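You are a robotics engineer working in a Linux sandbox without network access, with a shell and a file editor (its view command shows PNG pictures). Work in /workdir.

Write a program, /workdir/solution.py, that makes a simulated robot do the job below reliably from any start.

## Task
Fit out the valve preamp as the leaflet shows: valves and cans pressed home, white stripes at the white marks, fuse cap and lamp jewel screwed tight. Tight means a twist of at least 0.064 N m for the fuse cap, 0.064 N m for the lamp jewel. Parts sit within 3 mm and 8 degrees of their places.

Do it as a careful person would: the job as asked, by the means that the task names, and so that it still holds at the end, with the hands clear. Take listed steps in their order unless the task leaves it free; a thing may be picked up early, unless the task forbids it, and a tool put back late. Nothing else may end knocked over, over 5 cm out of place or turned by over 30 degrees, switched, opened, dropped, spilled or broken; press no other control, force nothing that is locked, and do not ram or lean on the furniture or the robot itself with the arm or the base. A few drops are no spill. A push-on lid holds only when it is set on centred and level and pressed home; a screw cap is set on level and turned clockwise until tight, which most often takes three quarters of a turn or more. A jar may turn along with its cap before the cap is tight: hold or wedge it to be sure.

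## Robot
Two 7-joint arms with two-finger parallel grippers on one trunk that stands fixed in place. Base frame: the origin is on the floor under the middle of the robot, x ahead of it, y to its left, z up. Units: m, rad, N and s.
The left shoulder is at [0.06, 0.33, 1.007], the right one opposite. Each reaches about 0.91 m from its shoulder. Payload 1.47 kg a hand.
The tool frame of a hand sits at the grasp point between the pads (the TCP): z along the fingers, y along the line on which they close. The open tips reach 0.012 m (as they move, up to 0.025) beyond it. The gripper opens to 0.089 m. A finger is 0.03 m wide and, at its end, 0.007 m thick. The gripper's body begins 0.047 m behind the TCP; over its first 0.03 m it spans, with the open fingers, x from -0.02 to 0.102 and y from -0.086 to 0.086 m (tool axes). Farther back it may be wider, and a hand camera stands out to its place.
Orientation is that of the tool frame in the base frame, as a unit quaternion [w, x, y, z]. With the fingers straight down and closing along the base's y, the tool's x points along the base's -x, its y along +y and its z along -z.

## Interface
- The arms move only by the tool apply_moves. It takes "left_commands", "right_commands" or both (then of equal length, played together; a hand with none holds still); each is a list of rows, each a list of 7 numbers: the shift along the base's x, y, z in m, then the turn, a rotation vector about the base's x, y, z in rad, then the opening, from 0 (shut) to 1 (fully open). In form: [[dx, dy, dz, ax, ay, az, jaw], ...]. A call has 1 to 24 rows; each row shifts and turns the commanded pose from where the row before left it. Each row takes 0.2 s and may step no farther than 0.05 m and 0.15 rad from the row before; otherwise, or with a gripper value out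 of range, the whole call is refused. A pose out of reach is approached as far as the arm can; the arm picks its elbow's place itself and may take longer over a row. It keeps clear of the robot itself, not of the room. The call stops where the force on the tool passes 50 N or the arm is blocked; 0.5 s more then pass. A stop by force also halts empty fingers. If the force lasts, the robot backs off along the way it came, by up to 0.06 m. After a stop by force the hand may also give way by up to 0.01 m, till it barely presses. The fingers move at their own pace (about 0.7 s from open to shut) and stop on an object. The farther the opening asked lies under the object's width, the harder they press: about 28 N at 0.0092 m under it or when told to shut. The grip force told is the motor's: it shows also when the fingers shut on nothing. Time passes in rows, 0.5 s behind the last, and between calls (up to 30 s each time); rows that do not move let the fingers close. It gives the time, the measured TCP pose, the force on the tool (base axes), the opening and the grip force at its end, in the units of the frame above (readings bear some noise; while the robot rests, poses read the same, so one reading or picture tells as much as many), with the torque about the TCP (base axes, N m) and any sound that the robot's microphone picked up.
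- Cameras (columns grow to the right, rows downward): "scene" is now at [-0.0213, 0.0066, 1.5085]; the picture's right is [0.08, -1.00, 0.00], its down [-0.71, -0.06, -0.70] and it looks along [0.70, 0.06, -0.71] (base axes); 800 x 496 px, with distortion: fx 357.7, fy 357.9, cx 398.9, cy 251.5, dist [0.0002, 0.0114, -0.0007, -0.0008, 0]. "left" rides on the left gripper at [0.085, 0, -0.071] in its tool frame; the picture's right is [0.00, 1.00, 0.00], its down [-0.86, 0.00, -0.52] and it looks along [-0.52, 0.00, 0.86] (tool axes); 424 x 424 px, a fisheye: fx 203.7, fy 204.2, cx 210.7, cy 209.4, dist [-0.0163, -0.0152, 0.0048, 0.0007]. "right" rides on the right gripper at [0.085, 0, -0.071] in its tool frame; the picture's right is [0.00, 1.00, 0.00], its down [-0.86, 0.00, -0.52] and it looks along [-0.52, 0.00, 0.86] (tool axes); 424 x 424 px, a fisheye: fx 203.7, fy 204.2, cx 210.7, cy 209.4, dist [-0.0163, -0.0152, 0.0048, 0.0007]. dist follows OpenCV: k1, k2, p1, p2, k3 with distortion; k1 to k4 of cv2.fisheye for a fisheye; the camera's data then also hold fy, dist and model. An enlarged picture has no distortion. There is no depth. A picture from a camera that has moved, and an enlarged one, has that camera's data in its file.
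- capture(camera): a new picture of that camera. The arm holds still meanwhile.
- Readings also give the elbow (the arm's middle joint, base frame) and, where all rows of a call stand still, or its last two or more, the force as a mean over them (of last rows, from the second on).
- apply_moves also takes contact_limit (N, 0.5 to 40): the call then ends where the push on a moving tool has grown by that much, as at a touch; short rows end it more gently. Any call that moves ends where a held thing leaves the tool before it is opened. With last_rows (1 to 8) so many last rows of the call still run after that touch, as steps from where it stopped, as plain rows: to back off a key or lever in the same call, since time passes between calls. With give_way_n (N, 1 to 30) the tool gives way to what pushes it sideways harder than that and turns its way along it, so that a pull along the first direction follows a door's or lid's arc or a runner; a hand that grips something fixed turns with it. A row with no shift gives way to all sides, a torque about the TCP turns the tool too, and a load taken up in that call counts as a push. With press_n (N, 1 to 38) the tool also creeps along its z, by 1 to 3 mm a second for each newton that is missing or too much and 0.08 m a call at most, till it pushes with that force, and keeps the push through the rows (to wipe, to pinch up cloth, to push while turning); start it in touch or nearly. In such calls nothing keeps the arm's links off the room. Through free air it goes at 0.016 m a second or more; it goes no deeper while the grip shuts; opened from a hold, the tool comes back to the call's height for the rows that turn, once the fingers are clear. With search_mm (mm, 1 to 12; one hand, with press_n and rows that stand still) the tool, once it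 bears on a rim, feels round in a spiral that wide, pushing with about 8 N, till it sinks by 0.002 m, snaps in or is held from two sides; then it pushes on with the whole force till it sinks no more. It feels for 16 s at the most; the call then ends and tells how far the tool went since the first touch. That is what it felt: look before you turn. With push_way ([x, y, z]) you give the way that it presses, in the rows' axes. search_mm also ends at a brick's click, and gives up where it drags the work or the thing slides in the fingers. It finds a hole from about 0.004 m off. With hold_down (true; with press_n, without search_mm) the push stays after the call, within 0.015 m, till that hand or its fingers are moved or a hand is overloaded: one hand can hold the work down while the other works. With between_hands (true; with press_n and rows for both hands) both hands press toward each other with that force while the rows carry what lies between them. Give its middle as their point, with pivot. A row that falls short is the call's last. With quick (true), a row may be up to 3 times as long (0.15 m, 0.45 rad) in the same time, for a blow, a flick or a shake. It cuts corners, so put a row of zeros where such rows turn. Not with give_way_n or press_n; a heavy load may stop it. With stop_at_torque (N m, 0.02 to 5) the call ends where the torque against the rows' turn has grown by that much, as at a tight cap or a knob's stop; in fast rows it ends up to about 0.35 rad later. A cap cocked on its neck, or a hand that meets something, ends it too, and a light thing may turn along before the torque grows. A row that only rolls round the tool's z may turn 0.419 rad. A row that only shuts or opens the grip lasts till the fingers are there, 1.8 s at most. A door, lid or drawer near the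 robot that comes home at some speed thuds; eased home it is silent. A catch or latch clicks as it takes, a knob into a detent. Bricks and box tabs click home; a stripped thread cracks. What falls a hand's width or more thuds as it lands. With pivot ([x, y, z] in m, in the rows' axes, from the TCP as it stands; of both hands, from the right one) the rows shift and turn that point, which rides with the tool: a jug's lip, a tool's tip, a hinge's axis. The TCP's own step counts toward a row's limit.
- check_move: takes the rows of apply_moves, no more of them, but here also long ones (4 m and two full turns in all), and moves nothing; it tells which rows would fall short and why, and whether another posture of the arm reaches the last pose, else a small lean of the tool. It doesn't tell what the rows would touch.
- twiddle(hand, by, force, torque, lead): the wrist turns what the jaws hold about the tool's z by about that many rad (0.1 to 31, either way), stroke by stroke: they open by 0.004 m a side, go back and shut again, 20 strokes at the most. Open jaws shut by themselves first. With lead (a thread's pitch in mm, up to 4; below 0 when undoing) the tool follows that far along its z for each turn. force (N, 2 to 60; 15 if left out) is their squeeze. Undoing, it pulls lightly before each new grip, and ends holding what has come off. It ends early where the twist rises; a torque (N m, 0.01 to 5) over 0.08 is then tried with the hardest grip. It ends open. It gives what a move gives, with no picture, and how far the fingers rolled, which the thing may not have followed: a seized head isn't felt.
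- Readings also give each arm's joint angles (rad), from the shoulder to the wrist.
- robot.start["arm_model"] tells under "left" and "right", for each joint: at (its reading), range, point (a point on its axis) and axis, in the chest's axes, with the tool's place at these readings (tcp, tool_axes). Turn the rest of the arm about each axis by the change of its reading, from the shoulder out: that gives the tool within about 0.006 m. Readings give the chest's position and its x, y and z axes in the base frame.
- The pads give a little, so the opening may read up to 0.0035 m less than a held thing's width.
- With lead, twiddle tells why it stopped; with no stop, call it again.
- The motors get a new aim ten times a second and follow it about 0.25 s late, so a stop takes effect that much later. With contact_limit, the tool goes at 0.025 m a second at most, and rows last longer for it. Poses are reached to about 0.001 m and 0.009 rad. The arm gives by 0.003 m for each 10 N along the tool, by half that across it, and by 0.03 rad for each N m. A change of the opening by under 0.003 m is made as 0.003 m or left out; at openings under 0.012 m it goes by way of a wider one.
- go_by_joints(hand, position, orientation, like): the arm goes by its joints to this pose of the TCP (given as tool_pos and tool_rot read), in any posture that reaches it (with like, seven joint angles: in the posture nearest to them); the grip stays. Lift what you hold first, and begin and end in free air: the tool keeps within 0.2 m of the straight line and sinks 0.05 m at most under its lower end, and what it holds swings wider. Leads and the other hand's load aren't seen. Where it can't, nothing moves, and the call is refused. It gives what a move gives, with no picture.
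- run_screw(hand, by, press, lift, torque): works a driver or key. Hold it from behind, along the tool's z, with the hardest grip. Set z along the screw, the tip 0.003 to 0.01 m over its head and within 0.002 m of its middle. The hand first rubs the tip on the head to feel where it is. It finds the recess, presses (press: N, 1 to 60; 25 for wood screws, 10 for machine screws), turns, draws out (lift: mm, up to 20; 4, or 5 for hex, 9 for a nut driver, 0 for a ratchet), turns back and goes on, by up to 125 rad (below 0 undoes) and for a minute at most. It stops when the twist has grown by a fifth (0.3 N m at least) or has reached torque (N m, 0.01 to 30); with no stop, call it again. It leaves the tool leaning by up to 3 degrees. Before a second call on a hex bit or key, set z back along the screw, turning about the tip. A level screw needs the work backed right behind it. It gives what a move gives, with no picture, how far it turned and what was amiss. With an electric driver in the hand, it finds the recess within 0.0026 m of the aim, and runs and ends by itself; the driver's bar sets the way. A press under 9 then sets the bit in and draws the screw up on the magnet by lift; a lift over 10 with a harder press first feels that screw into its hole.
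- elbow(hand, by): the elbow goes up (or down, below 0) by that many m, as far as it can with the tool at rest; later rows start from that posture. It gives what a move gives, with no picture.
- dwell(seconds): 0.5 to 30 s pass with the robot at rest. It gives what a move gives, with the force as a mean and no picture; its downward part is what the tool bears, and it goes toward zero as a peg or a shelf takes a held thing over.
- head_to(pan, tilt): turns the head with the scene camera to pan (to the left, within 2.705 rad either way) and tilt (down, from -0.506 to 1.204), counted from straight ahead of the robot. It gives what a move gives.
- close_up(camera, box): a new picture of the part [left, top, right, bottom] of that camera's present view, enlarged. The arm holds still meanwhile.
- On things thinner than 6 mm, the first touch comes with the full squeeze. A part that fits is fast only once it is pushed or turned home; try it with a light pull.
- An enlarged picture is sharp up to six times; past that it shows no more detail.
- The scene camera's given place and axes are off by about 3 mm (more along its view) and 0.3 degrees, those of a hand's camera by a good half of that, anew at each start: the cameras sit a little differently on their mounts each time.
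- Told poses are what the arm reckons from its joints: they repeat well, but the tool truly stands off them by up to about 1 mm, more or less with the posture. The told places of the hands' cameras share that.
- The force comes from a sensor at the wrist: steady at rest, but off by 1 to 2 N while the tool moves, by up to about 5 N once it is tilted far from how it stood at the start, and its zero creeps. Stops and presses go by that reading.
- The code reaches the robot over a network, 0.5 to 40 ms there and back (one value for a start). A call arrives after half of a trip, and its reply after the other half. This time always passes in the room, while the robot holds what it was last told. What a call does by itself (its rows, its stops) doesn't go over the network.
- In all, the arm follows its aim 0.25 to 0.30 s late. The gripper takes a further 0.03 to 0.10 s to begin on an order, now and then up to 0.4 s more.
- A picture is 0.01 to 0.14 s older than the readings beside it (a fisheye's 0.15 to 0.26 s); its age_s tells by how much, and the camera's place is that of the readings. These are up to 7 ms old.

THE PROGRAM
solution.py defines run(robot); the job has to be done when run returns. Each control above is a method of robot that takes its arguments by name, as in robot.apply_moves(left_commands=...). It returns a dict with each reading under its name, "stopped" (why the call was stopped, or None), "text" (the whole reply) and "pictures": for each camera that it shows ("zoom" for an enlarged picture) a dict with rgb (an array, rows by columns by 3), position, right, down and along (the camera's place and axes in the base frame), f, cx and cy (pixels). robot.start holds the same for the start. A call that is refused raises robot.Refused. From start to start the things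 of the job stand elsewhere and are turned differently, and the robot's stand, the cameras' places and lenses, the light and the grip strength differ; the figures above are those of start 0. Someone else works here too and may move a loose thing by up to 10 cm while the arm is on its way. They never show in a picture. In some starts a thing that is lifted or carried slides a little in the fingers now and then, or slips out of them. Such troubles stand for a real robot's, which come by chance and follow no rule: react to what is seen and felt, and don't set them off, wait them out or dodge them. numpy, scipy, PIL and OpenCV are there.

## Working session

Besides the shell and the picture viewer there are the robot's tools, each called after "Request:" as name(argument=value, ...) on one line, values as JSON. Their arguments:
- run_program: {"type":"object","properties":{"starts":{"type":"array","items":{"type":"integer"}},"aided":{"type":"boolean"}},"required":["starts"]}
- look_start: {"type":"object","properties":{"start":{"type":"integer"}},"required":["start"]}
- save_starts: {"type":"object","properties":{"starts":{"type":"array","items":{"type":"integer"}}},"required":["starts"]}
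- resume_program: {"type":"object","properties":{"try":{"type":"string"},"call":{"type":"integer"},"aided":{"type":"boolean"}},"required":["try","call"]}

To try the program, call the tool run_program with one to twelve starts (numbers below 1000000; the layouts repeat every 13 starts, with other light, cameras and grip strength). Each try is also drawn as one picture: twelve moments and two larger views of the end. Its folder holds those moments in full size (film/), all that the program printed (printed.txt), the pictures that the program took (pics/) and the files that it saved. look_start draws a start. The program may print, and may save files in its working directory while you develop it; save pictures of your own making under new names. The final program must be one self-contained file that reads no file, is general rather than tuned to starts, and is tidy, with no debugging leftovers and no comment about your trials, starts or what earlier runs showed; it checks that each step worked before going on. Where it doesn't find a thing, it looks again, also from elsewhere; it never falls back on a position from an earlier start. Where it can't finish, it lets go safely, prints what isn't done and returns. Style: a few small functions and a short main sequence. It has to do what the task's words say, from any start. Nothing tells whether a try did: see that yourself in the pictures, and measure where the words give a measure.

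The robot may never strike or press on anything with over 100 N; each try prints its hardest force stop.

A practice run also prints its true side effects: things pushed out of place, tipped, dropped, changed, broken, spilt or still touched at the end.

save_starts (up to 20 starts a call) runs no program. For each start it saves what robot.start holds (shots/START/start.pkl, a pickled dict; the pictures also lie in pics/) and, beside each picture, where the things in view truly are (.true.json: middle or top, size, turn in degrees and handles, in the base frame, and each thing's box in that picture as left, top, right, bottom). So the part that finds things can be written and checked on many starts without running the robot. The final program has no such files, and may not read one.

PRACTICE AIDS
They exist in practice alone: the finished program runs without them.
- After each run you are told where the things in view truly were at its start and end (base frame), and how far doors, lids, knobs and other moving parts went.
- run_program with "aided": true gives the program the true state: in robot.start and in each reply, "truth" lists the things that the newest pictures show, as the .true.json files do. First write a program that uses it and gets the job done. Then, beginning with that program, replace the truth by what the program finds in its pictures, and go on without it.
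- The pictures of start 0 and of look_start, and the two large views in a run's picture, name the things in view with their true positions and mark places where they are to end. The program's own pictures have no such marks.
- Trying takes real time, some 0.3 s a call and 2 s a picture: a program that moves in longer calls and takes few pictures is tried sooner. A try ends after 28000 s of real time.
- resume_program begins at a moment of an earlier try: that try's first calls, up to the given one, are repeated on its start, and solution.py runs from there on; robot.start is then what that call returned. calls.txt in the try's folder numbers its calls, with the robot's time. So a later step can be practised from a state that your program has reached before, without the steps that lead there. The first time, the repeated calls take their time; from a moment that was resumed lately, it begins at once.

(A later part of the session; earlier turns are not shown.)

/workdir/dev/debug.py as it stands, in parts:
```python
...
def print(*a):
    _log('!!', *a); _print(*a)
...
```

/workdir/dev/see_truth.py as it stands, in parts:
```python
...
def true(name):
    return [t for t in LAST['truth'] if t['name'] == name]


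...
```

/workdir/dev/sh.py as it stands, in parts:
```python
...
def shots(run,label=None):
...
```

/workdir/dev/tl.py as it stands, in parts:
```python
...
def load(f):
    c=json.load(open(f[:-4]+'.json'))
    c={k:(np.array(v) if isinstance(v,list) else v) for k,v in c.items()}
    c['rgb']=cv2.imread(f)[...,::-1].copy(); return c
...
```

```bash
cd /workdir; python3 dev/an.py 032; grep -E "held|ELBOW" runs/032_start50/log.txt | cut -c1-200
```

```text
##### 032_start50
[valve V3 call 173]  222.7 held [ 0.1 1.7 -0.2 -0. ] score 0.58 w 0.0208 ('TRUE', ([-0.2, -0.1, -0. ]), 'tilt', 0, 'yaw-amp', -8)
[fuse cap call 558]  780.2 STOP fit/screw stopped in row 1 (right hand): the force on the tool changed by as muc [0.7436, -0.1108, 0.846] [0.8, 0.3, 0.6] [0.04, -0.06, 0.0] 0.0216
low: valve V2:take:0.36 valve V1:take:0.33
  21.7    ELBOW face_mark/carry [-0.0109, 0.349, 1.295] [0.4656, 0.2624, 1.0077] [0.246, -0.426, -0.021, 2.428, -0.182, 0.871, 0.464]
 101.7   held [ 0.2 -0.3  1.1 -0. ] score 0.52 w 0.0284 ('TRUE', array([ 0.6, -0.1, -0.7]), 'tilt', 0, 'yaw-amp', 0)
 134.0    ELBOW face_mark/carry [-0.0219, 0.3491, 1.2931] [0.4666, 0.3097, 1.0083] [0.173, -0.461, -0.089, 2.459, -0.129, 0.843, 0.22]
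 178.3   held [ 0.2 -0.3  0.1 -0.8] score 0.50 w 0.0432 ('TRUE', array([ 0.5,  0.2, -0.5]), 'tilt', 0, 'yaw-amp', 0)
 222.7   held [ 0.1  1.7 -0.2 -0. ] score 0.58 w 0.0208 ('TRUE', array([-0.2, -0.1, -0. ]), 'tilt', 0, 'yaw-amp', -8)
 265.1   held [ 0.1  0.9  0.  -0. ] score 0.51 w 0.0208 ('TRUE', array([ 0.4, -0.1, -0.2]), 'tilt', 1, 'yaw-amp', -26)
 304.9   held [-0.7 -0.2  0.7 -0. ] score 0.42 w 0.0208 ('TRUE', array([0.1, 0.1, 1. ]), 'tilt', 0, 'yaw-amp', -21)
 346.2   held [ 0.1  0.3  0.6 -0. ] score 0.64 w 0.03 ('TRUE', array([-0.6,  0.3, -0.4]), 'tilt', 0, 'yaw-amp', 30)
 400.9   held [ 0.1  1.1  0.1 -0. ] score 0.75 w 0.0296 ('TRUE', array([0.2, 0. , 0.9]), 'tilt', 0, 'yaw-amp', 102)
 444.5   held [ 0.1 -0.1  0.2 -0. ] score 0.70 w 0.0296 ('TRUE', array([-0. ,  0.6, -0.7]), 'tilt', 0, 'yaw-amp', 52)
 488.3   held [-0.8  0.  -0.  -0. ] score 0.85 w 0.0064 ('TRUE', array([-1.1,  0.4,  0.2]), 'tilt', 0, 'yaw-amp', -41)
 531.4   held [-0.4  0.  -0.  -0. ] score 0.66 w 0.02 ('TRUE', array([-0.5,  0.2,  0.6]), 'tilt', 0, 'yaw-amp', -4)
 776.0   held [ 0.  0. -0. -0.] score 0.67 w 0.0216 ('TRUE', array([ 0.1, -0.4, -0.6]), 'tilt', 0, 'yaw-amp', -30)
```

Request:
run_program(starts=[52,43,45,48,53,54,55,56], aided=true)

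```text
start 52: the program ran to its end; ended at 944 s after 627 calls; force stops 0; side effects: none; picture: runs/033_start52/film.png
truly, at the start (base frame, m): valve preamp middle [0.772, 0.011, 0.797], turned -93.0 degrees; output valve middle [0.744, 0.297, 0.799], turned -62.0 degrees; rectifier valve middle [0.712, 0.233, 0.789], turned -167.0 degrees; small valve middle [0.653, 0.263, 0.782], turned -117.0 degrees; small valve middle [0.685, 0.327, 0.782], turned -117.0 degrees; small valve middle [0.632, 0.354, 0.782], turned -117.0 degrees; shield can middle [0.641, -0.139, 0.772], turned -56.0 degrees; shield can middle [0.754, -0.201, 0.772], turned -79.0 degrees; shield can middle [0.636, 0.002, 0.772], turned -104.0 degrees; fuse cap middle [0.644, -0.083, 0.753], turned -116.0 degrees; lamp jewel middle [0.591, -0.06, 0.752], turned -52.0 degrees; door lever middle [0.339, 0.522, 1.021], turned to -0.0 degrees (shut 0.0, open 40.0); tall block middle [0.57, -0.282, 0.78], turned -94.0 degrees; door middle [0.05, 0.522, 0.999], turned to 0.0 degrees (shut 0.0, open 100.0); tall block middle [0.643, -0.282, 0.78], turned -87.0 degrees; valve holder middle [0.673, 0.293, 0.75], turned -117.0 degrees
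truly, at the end (base frame, m): valve preamp middle [0.772, 0.011, 0.797], turned -93.0 degrees; output valve middle [0.818, 0.109, 0.85], turned -96.0 degrees; rectifier valve middle [0.814, 0.031, 0.84], turned -93.0 degrees; small valve middle [0.738, 0.019, 0.827], turned -136.0 degrees; small valve middle [0.745, 0.133, 0.827], turned -138.0 degrees; small valve middle [0.741, 0.076, 0.827], turned -145.0 degrees; shield can middle [0.744, 0.133, 0.828], turned -26.0 degrees; shield can middle [0.741, 0.076, 0.828], turned 2.0 degrees; shield can middle [0.738, 0.019, 0.828], turned -126.0 degrees; fuse cap middle [0.732, -0.102, 0.82], turned -115.0 degrees; lamp jewel middle [0.735, -0.042, 0.812], turned -65.0 degrees; door lever middle [0.339, 0.522, 1.021], turned to -0.0 degrees (shut 0.0, open 40.0); door middle [0.05, 0.522, 0.999], turned to 0.0 degrees (shut 0.0, open 100.0); tall block middle [0.57, -0.282, 0.78], turned -94.0 degrees; short block middle [0.563, -0.356, 0.755], turned -86.0 degrees; short block middle [0.563, -0.428, 0.755], turned -91.0 degrees
truly, parts that move: door lever turns from 0 (shut) to 40 (open) degrees: -0 at the start, -0 to -0 on the way, -0 at the end; door turns from 0 (shut) to 100 (open) degrees: 0 at the start, 0 to 0 on the way, 0 at the end
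Done.

start 43: the program ran to its end; ended at 1000 s after 666 calls; force stops 0; side effects: none; picture: runs/033_start43/film.png
truly, at the start (base frame, m): valve preamp middle [0.797, -0.038, 0.797], turned -100.0 degrees; output valve middle [0.708, 0.28, 0.799], turned -65.0 degrees; rectifier valve middle [0.672, 0.218, 0.789], turned -170.0 degrees; small valve middle [0.615, 0.251, 0.782], turned -120.0 degrees; small valve middle [0.651, 0.313, 0.782], turned -120.0 degrees; small valve middle [0.599, 0.344, 0.782], turned -120.0 degrees; shield can middle [0.554, -0.051, 0.772], turned -116.0 degrees; shield can middle [0.629, -0.162, 0.772], turned -70.0 degrees; shield can middle [0.583, 0.024, 0.772], turned -121.0 degrees; fuse cap middle [0.618, -0.075, 0.753], turned -79.0 degrees; lamp jewel middle [0.524, -0.19, 0.752], turned -85.0 degrees; door lever middle [0.339, 0.522, 1.021], turned to -0.0 degrees (shut 0.0, open 40.0); valve holder middle [0.636, 0.28, 0.75], turned -120.0 degrees; tall block middle [0.57, -0.282, 0.78], turned -93.0 degrees
truly, at the end (base frame, m): valve preamp middle [0.797, -0.038, 0.797], turned -100.0 degrees; output valve middle [0.854, 0.054, 0.851], turned -99.0 degrees; rectifier valve middle [0.842, -0.024, 0.84], turned -100.0 degrees; small valve middle [0.765, -0.026, 0.827], turned -139.0 degrees; small valve middle [0.785, 0.086, 0.827], turned -148.0 degrees; small valve middle [0.775, 0.03, 0.827], turned -154.0 degrees; shield can middle [0.784, 0.086, 0.828], turned -100.0 degrees; shield can middle [0.775, 0.03, 0.828], turned -35.0 degrees; shield can middle [0.765, -0.027, 0.828], turned -102.0 degrees; fuse cap middle [0.744, -0.146, 0.82], turned -108.0 degrees; lamp jewel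 middle [0.754, -0.087, 0.812], turned -103.0 degrees; door lever middle [0.339, 0.522, 1.021], turned to -0.0 degrees (shut 0.0, open 40.0); door middle [0.05, 0.522, 0.999], turned to 0.0 degrees (shut 0.0, open 100.0); tall block middle [0.57, -0.282, 0.78], turned -93.0 degrees; short block middle [0.563, -0.356, 0.755], turned -86.0 degrees; short block middle [0.563, -0.428, 0.755], turned -91.0 degrees
truly, parts that move: door lever turns from 0 (shut) to 40 (open) degrees: -0 at the start, -0 to -0 on the way, -0 at the end; door turns from 0 (shut) to 100 (open) degrees: 0 at the start, 0 to 0 on the way, 0 at the end
Done.

start 45: the program ran to its end; ended at 1017 s after 676 calls; force stops 0; side effects: none; picture: runs/033_start45/film.png
truly, at the start (base frame, m): valve preamp middle [0.816, -0.027, 0.797], turned -82.0 degrees; output valve middle [0.729, 0.313, 0.799], turned -22.0 degrees; rectifier valve middle [0.745, 0.243, 0.789], turned -127.0 degrees; small valve middle [0.681, 0.228, 0.782], turned -77.0 degrees; small valve middle [0.665, 0.298, 0.782], turned -77.0 degrees; small valve middle [0.606, 0.284, 0.782], turned -77.0 degrees; shield can middle [0.654, -0.148, 0.772], turned -83.0 degrees; shield can middle [0.665, -0.23, 0.772], turned -89.0 degrees; shield can middle [0.653, -0.045, 0.772], turned -67.0 degrees; fuse cap middle [0.558, -0.032, 0.753], turned -90.0 degrees; lamp jewel middle [0.57, -0.212, 0.752], turned -92.0 degrees; door lever middle [0.339, 0.522, 1.021], turned to -0.0 degrees (shut 0.0, open 40.0); tall block middle [0.57, -0.282, 0.78], turned -94.0 degrees; tall block middle [0.643, -0.282, 0.78], turned -87.0 degrees; extra tall block middle [0.727, -0.278, 0.792], turned -94.0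 degrees; short block middle [0.563, -0.356, 0.755], turned -86.0 degrees
truly, at the end (base frame, m): valve preamp middle [0.816, -0.027, 0.797], turned -82.0 degrees; output valve middle [0.843, 0.078, 0.851], turned -83.0 degrees; rectifier valve middle [0.854, 0.0, 0.84], turned -82.0 degrees; small valve middle [0.782, -0.026, 0.827], turned -114.0 degrees; small valve middle [0.767, 0.087, 0.827], turned -93.0 degrees; small valve middle [0.774, 0.031, 0.827], turned -90.0 degrees; shield can middle [0.766, 0.087, 0.828], turned -30.0 degrees; shield can middle [0.774, 0.031, 0.828], turned 63.0 degrees; shield can middle [0.782, -0.026, 0.828], turned -70.0 degrees; fuse cap middle [0.798, -0.145, 0.82], turned -127.0 degrees; lamp jewel middle [0.79, -0.086, 0.812], turned -66.0 degrees; door lever middle [0.339, 0.522, 1.021], turned to -0.0 degrees (shut 0.0, open 40.0); door middle [0.05, 0.522, 0.999], turned to 0.0 degrees (shut 0.0, open 100.0); tall block middle [0.57, -0.282, 0.78], turned -94.0 degrees; short block middle [0.563, -0.356, 0.755], turned -86.0 degrees; short block middle [0.563, -0.428, 0.755], turned -91.0 degrees
truly, parts that move: door lever turns from 0 (shut) to 40 (open) degrees: -0 at the start, -0 to -0 on the way, -0 at the end; door turns from 0 (shut) to 100 (open) degrees: 0 at the start, 0 to 0 on the way, 0 at the end
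Done.

start 48: the program ran to its end; ended at 1051 s after 697 calls; force stops 0; side effects: none; picture: runs/033_start48/film.png
truly, at the start (base frame, m): valve preamp middle [0.805, -0.004, 0.797], turned -86.0 degrees; output valve middle [0.736, 0.326, 0.799], turned -59.0 degrees; rectifier valve middle [0.708, 0.26, 0.789], turned -164.0 degrees; small valve middle [0.647, 0.287, 0.782], turned -114.0 degrees; small valve middle [0.676, 0.353, 0.782], turned -114.0 degrees; small valve middle [0.621, 0.377, 0.782], turned -114.0 degrees; shield can middle [0.639, -0.133, 0.772], turned -79.0 degrees; shield can middle [0.654, -0.214, 0.772], turned -78.0 degrees; shield can middle [0.635, 0.04, 0.772], turned -106.0 degrees; fuse cap middle [0.56, -0.11, 0.753], turned -69.0 degrees; lamp jewel middle [0.558, -0.175, 0.752], turned -74.0 degrees; door lever middle [0.339, 0.522, 1.021], turned to -0.0 degrees (shut 0.0, open 40.0); tall block middle [0.57, -0.282, 0.78], turned -94.0 degrees; tall block middle [0.643, -0.282, 0.78], turned -87.0 degrees; valve holder middle [0.665, 0.318, 0.75], turned -114.0 degrees; short block middle [0.563, -0.356, 0.755], turned -86.0 degrees
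truly, at the end (base frame, m): valve preamp middle [0.805, -0.004, 0.797], turned -87.0 degrees; output valve middle [0.839, 0.098, 0.85], turned -88.0 degrees; rectifier valve middle [0.845, 0.02, 0.84], turned -87.0 degrees; small valve middle [0.771, 0.0, 0.827], turned -135.0 degrees; small valve middle [0.764, 0.114, 0.827], turned -133.0 degrees; small valve middle [0.767, 0.057, 0.827], turned -145.0 degrees; shield can middle [0.764, 0.114, 0.828], turned -36.0 degrees; shield can middle [0.767, 0.057, 0.828], turned 19.0 degrees; shield can middle [0.771, 0.0, 0.828], turned -118.0 degrees; fuse cap middle [0.778, -0.121, 0.82], turned -87.0 degrees; lamp jewel middle [0.774, -0.061, 0.812], turned -76.0 degrees; door lever middle [0.339, 0.522, 1.021], turned to -0.0 degrees (shut 0.0, open 40.0); door middle [0.05, 0.522, 0.999], turned to 0.0 degrees (shut 0.0, open 100.0); tall block middle [0.57, -0.282, 0.78], turned -94.0 degrees; short block middle [0.563, -0.356, 0.755], turned -86.0 degrees; short block middle [0.563, -0.428, 0.755], turned -91.0 degrees
truly, parts that move: door lever turns from 0 (shut) to 40 (open) degrees: -0 at the start, -0 to -0 on the way, -0 at the end; door turns from 0 (shut) to 100 (open) degrees: 0 at the start, 0 to 0 on the way, 0 at the end
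Done.

start 53: the program ran to its end; ended at 1029 s after 676 calls; force stops 0; side effects: none; picture: runs/033_start53/film.png
truly, at the start (base frame, m): valve preamp middle [0.811, 0.031, 0.797], turned -91.0 degrees; output valve middle [0.728, 0.343, 0.799], turned -52.0 degrees; rectifier valve middle [0.707, 0.274, 0.789], turned -157.0 degrees; small valve middle [0.644, 0.293, 0.782], turned -107.0 degrees; small valve middle [0.664, 0.362, 0.782], turned -107.0 degrees; small valve middle [0.607, 0.379, 0.782], turned -107.0 degrees; shield can middle [0.693, -0.159, 0.772], turned -103.0 degrees; shield can middle [0.623, -0.22, 0.772], turned -111.0 degrees; shield can middle [0.648, -0.093, 0.772], turned -101.0 degrees; fuse cap middle [0.693, -0.229, 0.753], turned -115.0 degrees; lamp jewel middle [0.551, -0.168, 0.752], turned -108.0 degrees; door lever middle [0.339, 0.522, 1.021], turned to -0.0 degrees (shut 0.0, open 40.0); tall block middle [0.57, -0.282, 0.78], turned -94.0 degrees; tall block middle [0.643, -0.282, 0.78], turned -87.0 degrees; valve holder middle [0.658, 0.326, 0.75], turned -107.0 degrees; short block middle [0.563, -0.356, 0.755], turned -86.0 degrees
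truly, at the end (base frame, m): valve preamp middle [0.81, 0.031, 0.797], turned -91.0 degrees; output valve middle [0.852, 0.13, 0.851], turned -92.0 degrees; rectifier valve middle [0.851, 0.052, 0.84], turned -92.0 degrees; small valve middle [0.776, 0.037, 0.827], turned -125.0 degrees; small valve middle [0.778, 0.151, 0.827], turned -128.0 degrees; small valve middle [0.777, 0.094, 0.827], turned -143.0 degrees; shield can middle [0.778, 0.151, 0.828], turned -74.0 degrees; shield can middle [0.777, 0.094, 0.828], turned -6.0 degrees; shield can middle [0.776, 0.037, 0.828], turned -106.0 degrees; fuse cap middle [0.774, -0.084, 0.82], turned -70.0 degrees; lamp jewel middle [0.775, -0.024, 0.812], turned -118.0 degrees; door lever middle [0.339, 0.522, 1.021], turned to -0.0 degrees (shut 0.0, open 40.0); door middle [0.05, 0.522, 0.999], turned to 0.0 degrees (shut 0.0, open 100.0); tall block middle [0.57, -0.282, 0.78], turned -94.0 degrees; short block middle [0.563, -0.356, 0.755], turned -86.0 degrees; short block middle [0.563, -0.428, 0.755], turned -91.0 degrees
truly, parts that move: door lever turns from 0 (shut) to 40 (open) degrees: -0 at the start, -0 to -0 on the way, -0 at the end; door turns from 0 (shut) to 100 (open) degrees: 0 at the start, 0 to 0 on the way, 0 at the end
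Done.

start 54: the program ran to its end; ended at 981 s after 638 calls; force stops 0; side effects: none; picture: runs/033_start54/film.png
truly, at the start (base frame, m): valve preamp middle [0.809, 0.005, 0.797], turned -100.0 degrees; output valve middle [0.72, 0.312, 0.799], turned -55.0 degrees; rectifier valve middle [0.695, 0.245, 0.789], turned -160.0 degrees; small valve middle [0.633, 0.268, 0.782], turned -110.0 degrees; small valve middle [0.658, 0.335, 0.782], turned -110.0 degrees; small valve middle [0.602, 0.356, 0.782], turned -110.0 degrees; shield can middle [0.755, -0.194, 0.772], turned -66.0 degrees; shield can middle [0.651, -0.143, 0.772], turned -80.0 degrees; shield can middle [0.589, -0.072, 0.772], turned -85.0 degrees; fuse cap middle [0.656, 0.021, 0.753], turned -80.0 degrees; lamp jewel middle [0.583, -0.221, 0.752], turned -108.0 degrees; door lever middle [0.339, 0.522, 1.021], turned to -0.0 degrees (shut 0.0, open 40.0); tall block middle [0.57, -0.282, 0.78], turned -93.0 degrees; tall block middle [0.643, -0.282, 0.78], turned -87.0 degrees; short block middle [0.563, -0.356, 0.755], turned -86.0 degrees; extra tall block middle [0.727, -0.278, 0.792], turned -94.0 degrees
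truly, at the end (base frame, m): valve preamp middle [0.808, 0.005, 0.797], turned -100.0 degrees; output valve middle [0.865, 0.097, 0.851], turned -100.0 degrees; rectifier valve middle [0.853, 0.019, 0.84], turned -100.0 degrees; small valve middle [0.776, 0.017, 0.827], turned -128.0 degrees; small valve middle [0.796, 0.129, 0.827], turned -141.0 degrees; small valve middle [0.786, 0.073, 0.827], turned -143.0 degrees; shield can middle [0.796, 0.129, 0.828], turned -10.0 degrees; shield can middle [0.786, 0.073, 0.828], turned -55.0 degrees; shield can middle [0.776, 0.017, 0.828], turned -95.0 degrees; fuse cap middle [0.755, -0.102, 0.82], turned -112.0 degrees; lamp jewel middle [0.765, -0.043, 0.812], turned -78.0 degrees; door lever middle [0.339, 0.522, 1.021], turned to -0.0 degrees (shut 0.0, open 40.0); door middle [0.05, 0.522, 0.999], turned to 0.0 degrees (shut 0.0, open 100.0); tall block middle [0.57, -0.282, 0.78], turned -93.0 degrees; short block middle [0.563, -0.356, 0.755], turned -86.0 degrees; short block middle [0.563, -0.428, 0.755], turned -91.0 degrees
truly, parts that move: door lever turns from 0 (shut) to 40 (open) degrees: -0 at the start, -0 to -0 on the way, -0 at the end; door turns from 0 (shut) to 100 (open) degrees: 0 at the start, 0 to 0 on the way, 0 at the end
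Done.

start 55: the program ran to its end; ended at 1042 s after 720 calls; force stops 0; side effects: none; picture: runs/033_start55/film.png
truly, at the start (base frame, m): valve preamp middle [0.782, -0.044, 0.797], turned -91.0 degrees; output valve middle [0.717, 0.312, 0.799], turned 0.0 degrees; rectifier valve middle [0.758, 0.254, 0.789], turned -105.0 degrees; small valve middle [0.705, 0.215, 0.782], turned -55.0 degrees; small valve middle [0.663, 0.274, 0.782], turned -55.0 degrees; small valve middle [0.614, 0.239, 0.782], turned -55.0 degrees; shield can middle [0.661, -0.159, 0.772], turned -92.0 degrees; shield can middle [0.631, -0.226, 0.772], turned -109.0 degrees; shield can middle [0.626, 0.007, 0.772], turned -89.0 degrees; fuse cap middle [0.661, -0.078, 0.753], turned -56.0 degrees; lamp jewel middle [0.583, -0.162, 0.752], turned -85.0 degrees; tall block middle [0.57, -0.282, 0.78], turned -94.0 degrees; door lever middle [0.339, 0.522, 1.021], turned to -0.0 degrees (shut 0.0, open 40.0); tall block middle [0.643, -0.282, 0.78], turned -87.0 degrees; short block middle [0.563, -0.356, 0.755], turned -86.0 degrees; extra tall block middle [0.727, -0.278, 0.792], turned -94.0 degrees
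truly, at the end (base frame, m): valve preamp middle [0.782, -0.044, 0.797], turned -91.0 degrees; output valve middle [0.825, 0.055, 0.851], turned -93.0 degrees; rectifier valve middle [0.823, -0.023, 0.84], turned -91.0 degrees; small valve middle [0.748, -0.037, 0.827], turned -72.0 degrees; small valve middle [0.751, 0.077, 0.827], turned -74.0 degrees; small valve middle [0.749, 0.019, 0.827], turned -68.0 degrees; shield can middle [0.751, 0.077, 0.828], turned -43.0 degrees; shield can middle [0.749, 0.02, 0.828], turned 7.0 degrees; shield can middle [0.748, -0.037, 0.828], turned -102.0 degrees; fuse cap middle [0.745, -0.158, 0.82], turned -30.0 degrees; lamp jewel middle [0.746, -0.098, 0.812], turned -94.0 degrees; door lever middle [0.339, 0.522, 1.021], turned to -0.0 degrees (shut 0.0, open 40.0); door middle [0.05, 0.522, 0.999], turned to 0.0 degrees (shut 0.0, open 100.0); tall block middle [0.57, -0.282, 0.78], turned -94.0 degrees; short block middle [0.563, -0.356, 0.755], turned -86.0 degrees; short block middle [0.563, -0.428, 0.755], turned -91.0 degrees
truly, parts that move: door lever turns from 0 (shut) to 40 (open) degrees: -0 at the start, -0 to -0 on the way, -0 at the end; door turns from 0 (shut) to 100 (open) degrees: 0 at the start, 0 to 0 on the way, 0 at the end
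Trouble: it was hemmed in and has been set aside
Done.

start 56: the program ran to its end; ended at 1004 s after 676 calls; force stops 0; side effects: none; picture: runs/033_start56/film.png
truly, at the start (base frame, m): valve preamp middle [0.797, -0.038, 0.797], turned -100.0 degrees; output valve middle [0.708, 0.28, 0.799], turned -65.0 degrees; rectifier valve middle [0.672, 0.218, 0.789], turned -170.0 degrees; small valve middle [0.615, 0.251, 0.782], turned -120.0 degrees; small valve middle [0.651, 0.313, 0.782], turned -120.0 degrees; small valve middle [0.599, 0.344, 0.782], turned -120.0 degrees; shield can middle [0.554, -0.051, 0.772], turned -116.0 degrees; shield can middle [0.629, -0.162, 0.772], turned -70.0 degrees; shield can middle [0.583, 0.024, 0.772], turned -121.0 degrees; fuse cap middle [0.618, -0.075, 0.753], turned -79.0 degrees; lamp jewel middle [0.524, -0.19, 0.752], turned -85.0 degrees; door lever middle [0.339, 0.522, 1.021], turned to -0.0 degrees (shut 0.0, open 40.0); valve holder middle [0.636, 0.28, 0.75], turned -120.0 degrees; tall block middle [0.57, -0.282, 0.78], turned -93.0 degrees; tall block middle [0.643, -0.282, 0.78], turned -87.0 degrees; short block middle [0.563, -0.356, 0.755], turned -86.0 degrees
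truly, at the end (base frame, m): valve preamp middle [0.797, -0.038, 0.797], turned -100.0 degrees; output valve middle [0.854, 0.053, 0.85], turned -100.0 degrees; rectifier valve middle [0.841, -0.023, 0.84], turned -102.0 degrees; small valve middle [0.764, -0.026, 0.827], turned -139.0 degrees; small valve middle [0.784, 0.086, 0.827], turned -148.0 degrees; small valve middle [0.774, 0.03, 0.827], turned -151.0 degrees; shield can middle [0.784, 0.086, 0.828], turned -100.0 degrees; shield can middle [0.774, 0.03, 0.828], turned -35.0 degrees; shield can middle [0.764, -0.026, 0.828], turned -102.0 degrees; fuse cap middle [0.743, -0.145, 0.82], turned -109.0 degrees; lamp jewel middle [0.754, -0.086, 0.812], turned -103.0 degrees; door lever middle [0.339, 0.522, 1.021], turned to -0.0 degrees (shut 0.0, open 40.0); door middle [0.05, 0.522, 0.999], turned to 0.0 degrees (shut 0.0, open 100.0); tall block middle [0.57, -0.282, 0.78], turned -93.0 degrees; short block middle [0.563, -0.356, 0.755], turned -86.0 degrees; short block middle [0.563, -0.428, 0.755], turned -91.0 degrees
truly, parts that move: door lever turns from 0 (shut) to 40 (open) degrees: -0 at the start, -0 to -0 on the way, -0 at the end; door turns from 0 (shut) to 100 (open) degrees: 0 at the start, 0 to 0 on the way, 0 at the end
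Done.
```

```bash
cd /workdir; python3 dev/an.py 033 | cut -c1-175; grep -h ELBOW runs/033*/log.txt | awk '{print $3,$5}' | sort -k2 | tail -5; grep -h "turns" runs/033*/log.txt | awk '{printf "%s %s; ", $3,$4}'
```

```text
##### 033_start43
[rectifier call 9]  105.5 held [-0. -1.5 -0.1 -0. ] score 0.48 w 0.028 ('TRUE', ([-0.2, 0.3, 0.3]), 'tilt', 0, 'yaw-amp', 0)
[output valve call 102]  180.8 held [-1.1 -1.8 -0.5 -0.3] score 0.57 w 0.0428 ('TRUE', ([ 0.1, 0.5, -0. ]), 'tilt', 0, 'yaw-amp', 1)
[valve V3 call 169]  224.3 held [-1.1 -2.7 0.4 -0. ] score 0.47 w 0.0208 ('TRUE', ([-0.3, -0. , 0.3]), 'tilt', 0, 'yaw-amp', -39)
[valve V2 call 209]  269.3 held [-0.6 -2.2 0. -0. ] score 0.45 w 0.0208 ('TRUE', ([ 0.1, 0.2, -0.5]), 'tilt', 0, 'yaw-amp', -54)
[valve V1 call 249]  309.8 held [-1.2 -1.6 0.1 -0. ] score 0.41 w 0.0208 ('TRUE', ([-0.7, 1.1, 0.4]), 'tilt', 1, 'yaw-amp', -48)
[yellow can call 326]  403.3 STOP fit/plug stopped in row 3 (right hand): the force on the tool changed by as muc [0.7733, 0.0277, 0.8512] [-0.1, -0.1, -0.1] [-0.01, 0.12, 0.0
[blue can call 365]  450.8 STOP fit/plug stopped in row 3 (right hand): the force on the tool changed by as muc [0.7639, -0.0279, 0.8509] [0.7, -0.1, -0.2] [0.01, 0.09, 0.05] 
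[fuse cap call 581]  816.5 STOP fit/screw stopped in row 1 (right hand): the force on the tool changed by as muc [0.7359, -0.1454, 0.8449] [0.4, -0.1, -0.3] [0.03, 0.07, 0.04]
low: rectifier:take:0.36 output valve:take:0.36 valve V2:take:0.36 valve V1:take:0.31 valve V1:take:0.39
##### 033_start45
[valve V3 call 161]  212.1 held [ 0. 1.5 -0.4 -0. ] score 0.53 w 0.0206 ('TRUE', ([0. , 0.3, 1.4]), 'tilt', 0, 'yaw-amp', -32)
[lamp jewel call 441]  534.1 STOP fit/screw stopped in row 1 (right hand): the force on the tool changed by as muc [0.7824, -0.0878, 0.8362] [-0.7, 0.6, 0.4] [-0.02, 0.01, -0.
low: valve V1:take:0.36 red can:seat:0.36
##### 033_start48
[red can call 293]  368.4 STOP fit/plug stopped in row 3 (right hand): the force on the tool changed by as muc [0.7637, 0.1125, 0.8524] [-1.1, 0.3, 0.1] [-0.07, -0.01, -0.06] 
low: output valve:take:0.37 valve V3:take:0.30 valve V1:take:0.33 red can:seat:0.36
##### 033_start52
[rectifier call 8]  101.7 held [ 0.4 -1.1 -0.4 -0. ] score 0.48 w 0.0288 ('TRUE', ([ 1.3, 1.3, -1.9]), 'tilt', 0, 'yaw-amp', 0)
[blue can call 367]  442.6 STOP fit/plug stopped in row 3 (right hand): the force on the tool changed by as muc [0.737, 0.0195, 0.8521] [0.2, 0.1, 0.3] [-0.04, 0.09, -0.04] 0.
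low: output valve:take:0.33 valve V3:take:0.35 valve V1:take:0.38
##### 033_start53
[valve V2 call 207]  266.6 held [ 0.3 1.7 -0.8 -0. ] score 0.48 w 0.0208 ('TRUE', ([0.6, 0.2, 0.4]), 'tilt', 1, 'yaw-amp', -52)
[red can call 283]  352.3 held [ 1. 1.3 0.4 -0. ] score 0.72 w 0.0305 ('TRUE', ([0.9, 0.4, 0.4]), 'tilt', 0, 'yaw-amp', 17)
low: output valve:take:0.33 valve V3:take:0.34
##### 033_start54
[lamp jewel call 442]  548.7 STOP fit/screw stopped in row 1 (right hand): the force on the tool changed by as muc [0.7582, -0.0441, 0.8359] [0.8, 0.6, -0.9] [0.05, 0.01, -0.0
low: output valve:take:0.37 valve V1:take:0.35
##### 033_start55
[valve V3 call 230]  286.3 held [ 0. 1.6 -0. -0. ] score 0.44 w 0.0209 ('TRUE', ([ 0. , -0.7, 1.1]), 'tilt', 1, 'yaw-amp', 20)
[red can call 344]  390.3 grip right [15. 1. 42.] ('!! ASIDE', ([0.55 , 0.114, 0.74 ]))
[red can call 344]  420.7 !! Trouble: it was hemmed in and has been set aside
low: output valve:take:0.37 output valve:take:0.37 output valve:take:0.35 output valve:take:0.36 valve V3:take:0.26 valve V1:take:0.38
##### 033_start56
[rectifier call 9]  105.7 held [-0.6 -4.6 0. -0. ] score 0.57 w 0.0285 ('TRUE', ([ 0.2, 0.4, -4.4]), 'tilt', 0, 'yaw-amp', -2)
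[rectifier call 9]  105.7 !! slid
[valve V1 call 248]  311.2 held [ 0.2 1.4 -0.1 -0. ] score 0.42 w 0.0208 ('TRUE', ([0.4, 0.1, 1.5]), 'tilt', 0, 'yaw-amp', -47)
[lamp jewel call 438]  530.7 STOP fit/screw stopped in row 1 (right hand): the force on the tool changed by as muc [0.7477, -0.0863, 0.8358] [0.8, -0.7, 1.2] [0.07, 0.16, 0.1]
[fuse cap call 587]  822.5 STOP fit/screw stopped in row 1 (right hand): the force on the tool changed by as muc [0.7358, -0.1444, 0.8434] [1.3, -0.2, -0.1] [0.12, 0.12, 0.11]
low: output valve:take:0.35 valve V3:take:0.39 valve V1:take:0.34
face_mark/carry 0.3499,
face_mark/carry 0.3499,
face_mark/carry 0.3509,
face_mark/carry 0.3509,
face_mark/carry 0.3512,
2.97 True; 2.99 True; 3.0 True; 3.02 True; 3.01 True; 2.98 True; 2.98 True; 2.98 True; 3.01 True; 2.99 True; 3.06 True; 3.0 True; 3.03 True; 2.96 True; 2.96 True; 2.99 True; 
```

View /workdir/runs/033_start55/film.png

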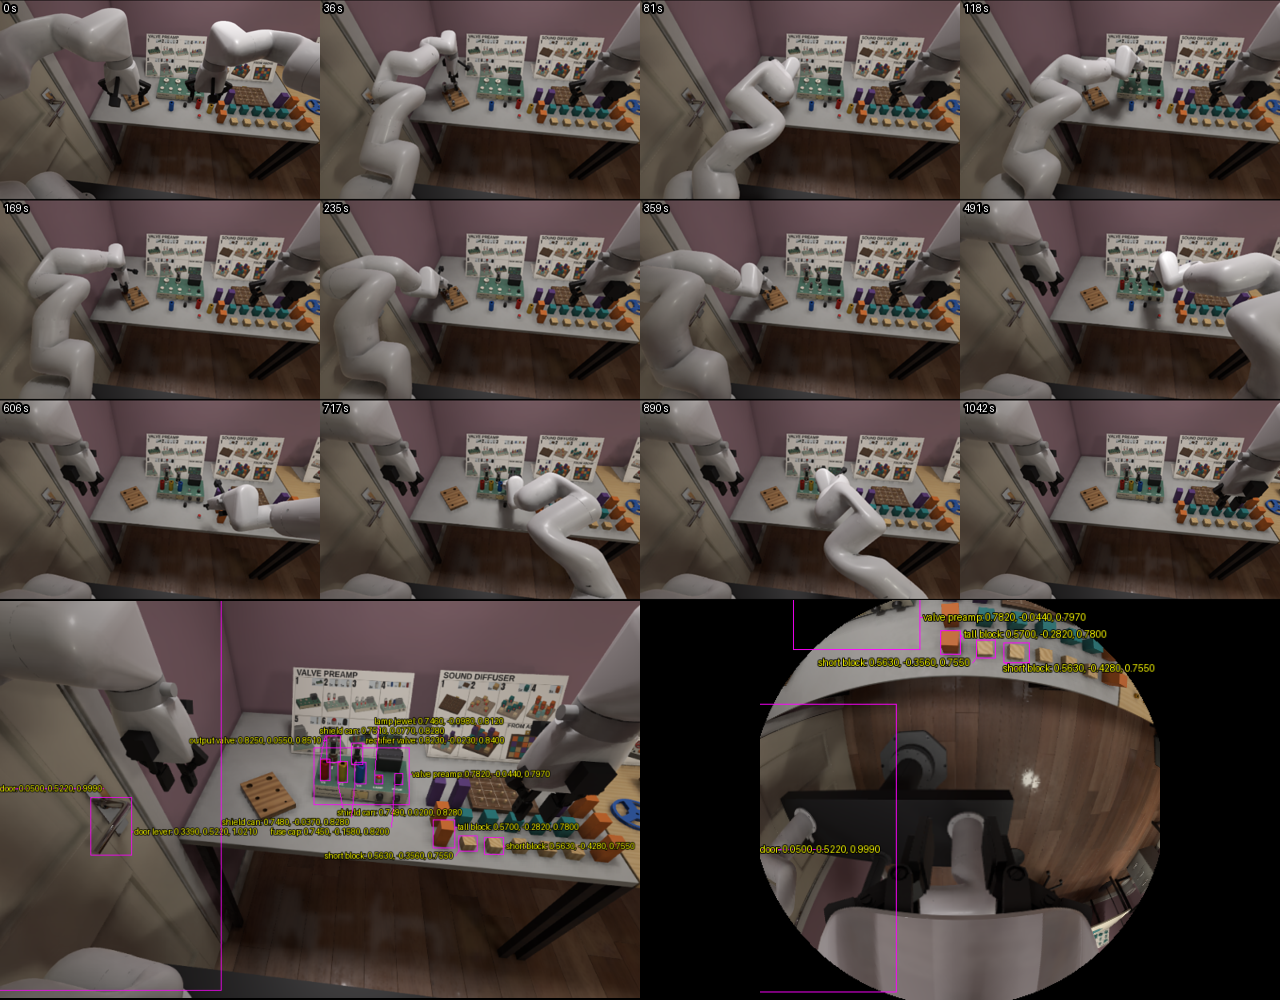

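```bash
cd /workdir; ls shots | sort -n | tr '\n' ' '; ls shots/7 shots/7/pics; cat > tmp/leaf.py <<'E'
import glob, json, cv2, numpy as np
ims=[]
for s in [0,6,7,8,9,10,11,12]:
    f=glob.glob(f'/workdir/shots/{s}/pics/*scene.png')[0]
    T=json.load(open(f.replace('.png','.true.json')))
    T=T if isinstance(T,list) else T.get('things',T)
    b=[t for t in T if 'preamp leaflet' in t['name']]
    im=cv2.imread(f)
    if not b: print(s,'none'); l,t,r,bo=330,70,540,200
    else:
        k=[k for k in b[0] if 'box' in k][0]; l,t,r,bo=map(int,b[0][k])
    ims.append(cv2.resize(im[t:bo,l:r],(640,400),interpolation=cv2.INTER_CUBIC))
cv2.imwrite('/workdir/tmp/m.png',np.vstack([np.hstack(ims[i:i+2]) for i in range(0,8,2)]))
E
python3 tmp/leaf.py
```

```text
0 1 2 3 4 5 6 7 8 9 10 11 12 13 14 15 16 17 18 19 20 21 22 23 24 25 26 27 28 29 30 31 32 shots/7:
pics
start.pkl

shots/7/pics:
000_left.json
000_left.png
000_left.true.json
000_right.json
000_right.png
000_right.true.json
000_scene.json
000_scene.png
000_scene.true.json
0 none
6 none
7 none
8 none
9 none
10 none
11 none
12 none
```

```bash
cd /workdir; ls runs/033_start45/film | head -20; cat > tmp/leaf.py <<'E'
import glob, json, cv2, numpy as np
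ims=[]
for s in [52,45,46,47,48,49,50,51]:
    f=sorted(glob.glob(f'/workdir/runs/027_start{s}/film/*'))
    f=[x for x in f if x.endswith(('png','jpg'))]
    im=cv2.imread(f[11]); print(f[11], im.shape)
    ims.append(cv2.resize(im[70:220,320:560],(720,450),interpolation=cv2.INTER_CUBIC))
cv2.imwrite('/workdir/tmp/m.png',np.vstack([np.hstack(ims[i:i+2]) for i in range(0,8,2)]))
E
python3 tmp/leaf.py
```

```text
00_0s.png
01_35s.png
02_83s.png
03_118s.png
04_170s.png
05_234s.png
06_360s.png
07_496s.png
08_614s.png
09_722s.png
10_897s.png
11_1017s.png
/workdir/runs/027_start52/film/11_910s.png (400, 640, 3)
/workdir/runs/027_start45/film/11_1026s.png (400, 640, 3)
/workdir/runs/027_start46/film/11_887s.png (400, 640, 3)
/workdir/runs/027_start47/film/11_1052s.png (400, 640, 3)
/workdir/runs/027_start48/film/11_1012s.png (400, 640, 3)
/workdir/runs/027_start49/film/11_892s.png (400, 640, 3)
/workdir/runs/027_start50/film/11_379s.png (400, 640, 3)
/workdir/runs/027_start51/film/11_943s.png (400, 640, 3)
```

View /workdir/tmp/m.png

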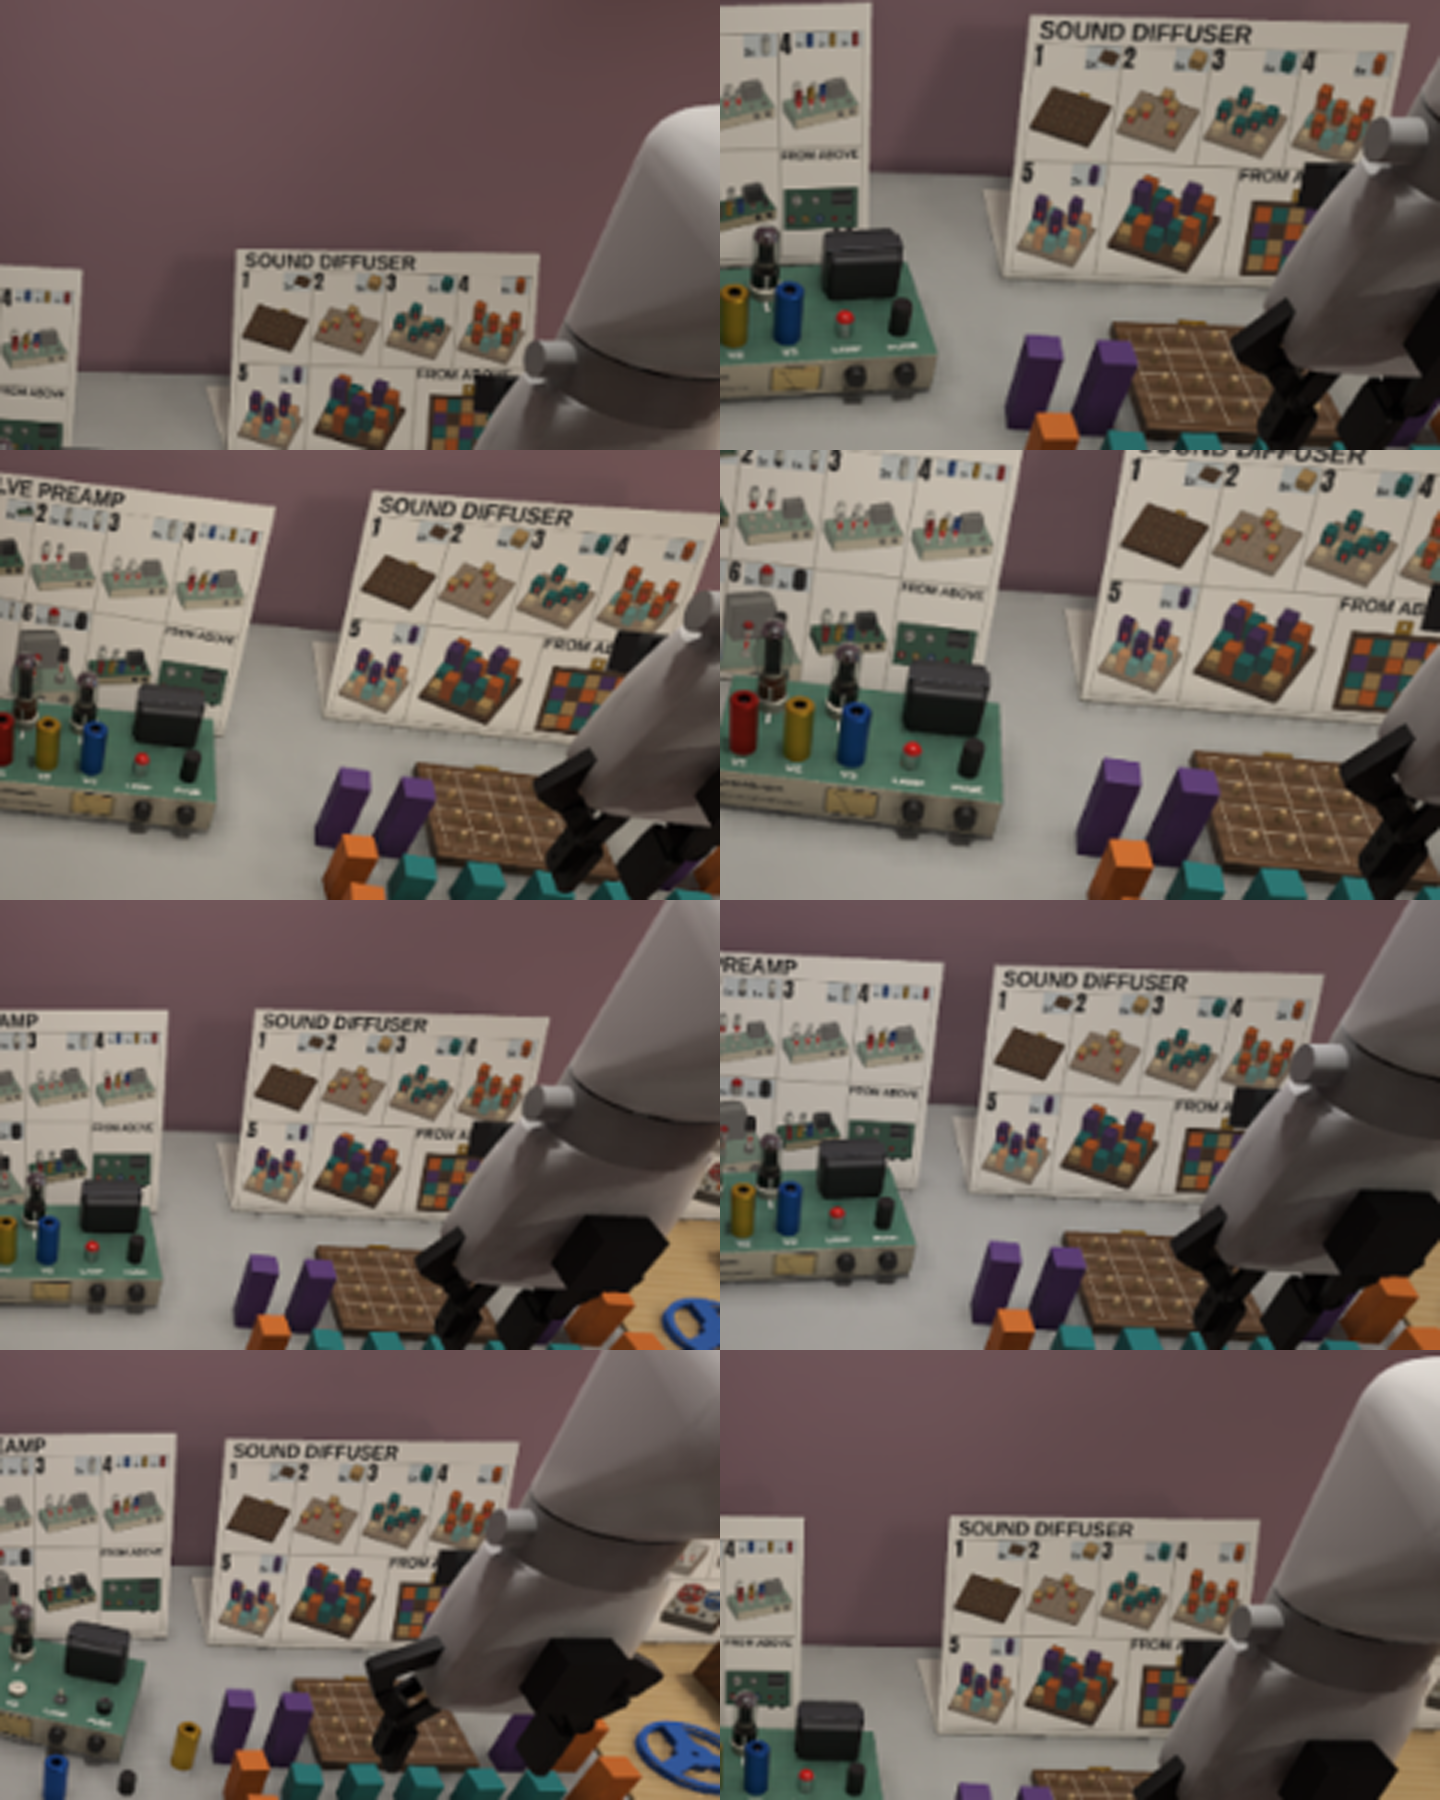

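```bash
cd /workdir; cat > tmp/sc.py <<'E'
import glob,re,collections,numpy as np
S=collections.defaultdict(list)
for d in sorted(glob.glob('/workdir/runs/02[3-9]*')+glob.glob('/workdir/runs/03[2-9]*')):
    try: L=open(d+'/log.txt').read().split('\n')
    except: continue
    part='';n=0
    for l in L:
        if ' == ' in l: part=re.sub(r' V\d','',l.split('== ')[1].split(' call')[0]); part='can' if 'can' in part else part; n=0; continue
        m=re.search(r'score ([\d.-]+)',l)
        if m and part:
            k=l.split()[1]
            if k=='take': n+=1; k+=str(2-n%2)
            if k=='held' and d[14:17]<'032': continue
            S[part,k].append((float(m[1]),d[14:]))
for k,v in sorted(S.items()):
    v.sort(); print(k,len(v),'med',v[len(v)//2][0],[f'{a}@{b[:3]}/{b[9:]}' for a,b in v[:4]])
E
python3 tmp/sc.py; python3 - <<'E'
import pickle,glob
for f in sorted(glob.glob('/workdir/runs/0[23]*/shots.pkl')):
    n=0
    with open(f,'rb') as h:
        while True:
            try: s=pickle.load(h)
            except Exception: break
            if s['label'].endswith('survey') and 'side' in s['reply']: n+=1
    if n: print(f,n)
E
```

```text
('can', 'fit') 14 med 0.74 ['0.69@023/7', '0.7@023/11', '0.7@023/12', '0.73@023/11']
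('can', 'held') 28 med 0.72 ['0.55@033/55', '0.63@033/56', '0.64@032/50', '0.64@033/55']
('can', 'seat') 109 med 0.59 ['0.19@025/36', '0.2@025/36', '0.2@025/36', '0.2@025/36']
('can', 'take1') 113 med 0.72 ['0.54@033/55', '0.62@025/35', '0.63@027/45', '0.64@023/9']
('can', 'take2') 113 med 0.7 ['0.52@033/55', '0.57@025/42', '0.58@025/35', '0.6@024/26']
('fuse', 'fit') 6 med 0.67 ['0.65@023/8', '0.66@023/7', '0.67@023/10', '0.67@023/12']
('fuse', 'held') 9 med 0.87 ['0.55@033/48', '0.78@033/45', '0.85@032/50', '0.85@033/53']
('fuse', 'seat') 42 med 0.7 ['0.65@025/36', '0.65@033/45', '0.66@025/36', '0.66@025/36']
('fuse', 'side') 1 med 0.34 ['0.34@024/26']
('fuse', 'take1') 33 med 0.58 ['0.5@023/11', '0.52@025/40', '0.53@027/45', '0.53@027/46']
('fuse', 'take2') 33 med 0.66 ['0.5@033/45', '0.63@025/40', '0.64@023/9', '0.64@025/41']
('fuse cap', 'fit') 6 med 0.68 ['0.49@023/9', '0.64@023/10', '0.66@023/8', '0.68@023/12']
('fuse cap', 'held') 9 med 0.66 ['0.6@033/54', '0.61@033/45', '0.63@033/56', '0.64@033/48']
('fuse cap', 'seat') 40 med 0.65 ['0.52@027/43', '0.52@027/45', '0.53@027/46', '0.53@027/51']
('fuse cap', 'take1') 42 med 0.66 ['0.05@026/4', '0.06@025/39', '0.4@025/36', '0.47@023/10']
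('fuse cap', 'take2') 40 med 0.63 ['0.45@025/37', '0.47@025/36', '0.48@023/10', '0.49@025/42']
('lamp jewel', 'fit') 6 med 0.78 ['0.76@023/11', '0.76@023/7', '0.77@023/9', '0.78@023/12']
('lamp jewel', 'held') 9 med 0.67 ['0.64@033/52', '0.64@033/55', '0.65@033/56', '0.66@032/50']
('lamp jewel', 'seat') 48 med 0.62 ['0.35@027/51', '0.37@027/43', '0.37@027/43', '0.39@027/45']
('lamp jewel', 'take1') 49 med 0.79 ['0.65@023/9', '0.75@033/53', '0.76@027/48', '0.77@025/42']
('lamp jewel', 'take2') 49 med 0.76 ['0.09@023/11', '0.56@023/9', '0.7@026/11', '0.71@023/11']
('output valve', 'face_mark') 111 med 0.45 ['0.02@027/50', '0.04@023/9', '0.41@025/41', '0.42@023/8']
('output valve', 'fit') 2 med 0.45 ['0.37@023/8', '0.45@023/7']
('output valve', 'held') 9 med 0.57 ['0.5@032/50', '0.53@033/48', '0.56@033/52', '0.57@033/43']
('output valve', 'seat') 44 med 0.72 ['0.41@027/50', '0.53@027/50', '0.65@024/28', '0.66@025/36']
('output valve', 'side') 2 med 0.32 ['0.3@024/28', '0.32@024/23']
('output valve', 'take1') 104 med 0.47 ['0.38@023/8', '0.39@023/8', '0.4@025/41', '0.4@027/48']
('output valve', 'take2') 100 med 0.4 ['0.28@027/43', '0.29@023/9', '0.29@025/41', '0.3@023/9']
('rectifier', 'face_mark') 128 med 0.47 ['0.41@025/41', '0.41@025/41', '0.43@023/9', '0.43@023/9']
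('rectifier', 'fit') 3 med 0.49 ['0.47@023/8', '0.49@023/7', '0.49@023/9']
('rectifier', 'held') 9 med 0.52 ['0.48@033/43', '0.48@033/48', '0.48@033/52', '0.49@033/55']
('rectifier', 'seat') 44 med 0.71 ['0.51@023/8', '0.56@025/37', '0.58@025/38', '0.61@027/51']
('rectifier', 'side') 6 med 0.37 ['0.28@024/25', '0.29@024/24', '0.32@024/27', '0.37@024/29']
('rectifier', 'take1') 128 med 0.52 ['0.44@027/43', '0.44@033/43', '0.45@023/8', '0.45@023/8']
('rectifier', 'take2') 128 med 0.47 ['0.34@027/46', '0.36@027/43', '0.36@033/43', '0.37@025/38']
('valve', 'fit') 15 med 0.65 ['0.54@023/10', '0.59@023/12', '0.59@023/8', '0.59@023/8']
('valve', 'held') 27 med 0.44 ['0.41@033/43', '0.41@033/48', '0.41@033/52', '0.41@033/55']
('valve', 'seat') 130 med 0.75 ['0.71@024/23', '0.71@025/41', '0.71@025/41', '0.72@024/23']
('valve', 'side') 21 med 0.21 ['0.17@024/28', '0.19@024/24', '0.19@024/25', '0.19@024/29']
('valve', 'take1') 136 med 0.37 ['0.09@023/9', '0.1@023/9', '0.11@023/9', '0.12@023/9']
('valve', 'take2') 106 med 0.45 ['0.39@027/46', '0.39@033/43', '0.4@025/41', '0.4@025/41']
/workdir/runs/023_start10/shots.pkl 5
/workdir/runs/023_start12/shots.pkl 11
/workdir/runs/024_start25/shots.pkl 14
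/workdir/runs/025_start38/shots.pkl 13
/workdir/runs/025_start40/shots.pkl 1
/workdir/runs/026_start4/shots.pkl 15
/workdir/runs/027_start51/shots.pkl 11
/workdir/runs/027_start52/shots.pkl 16
```

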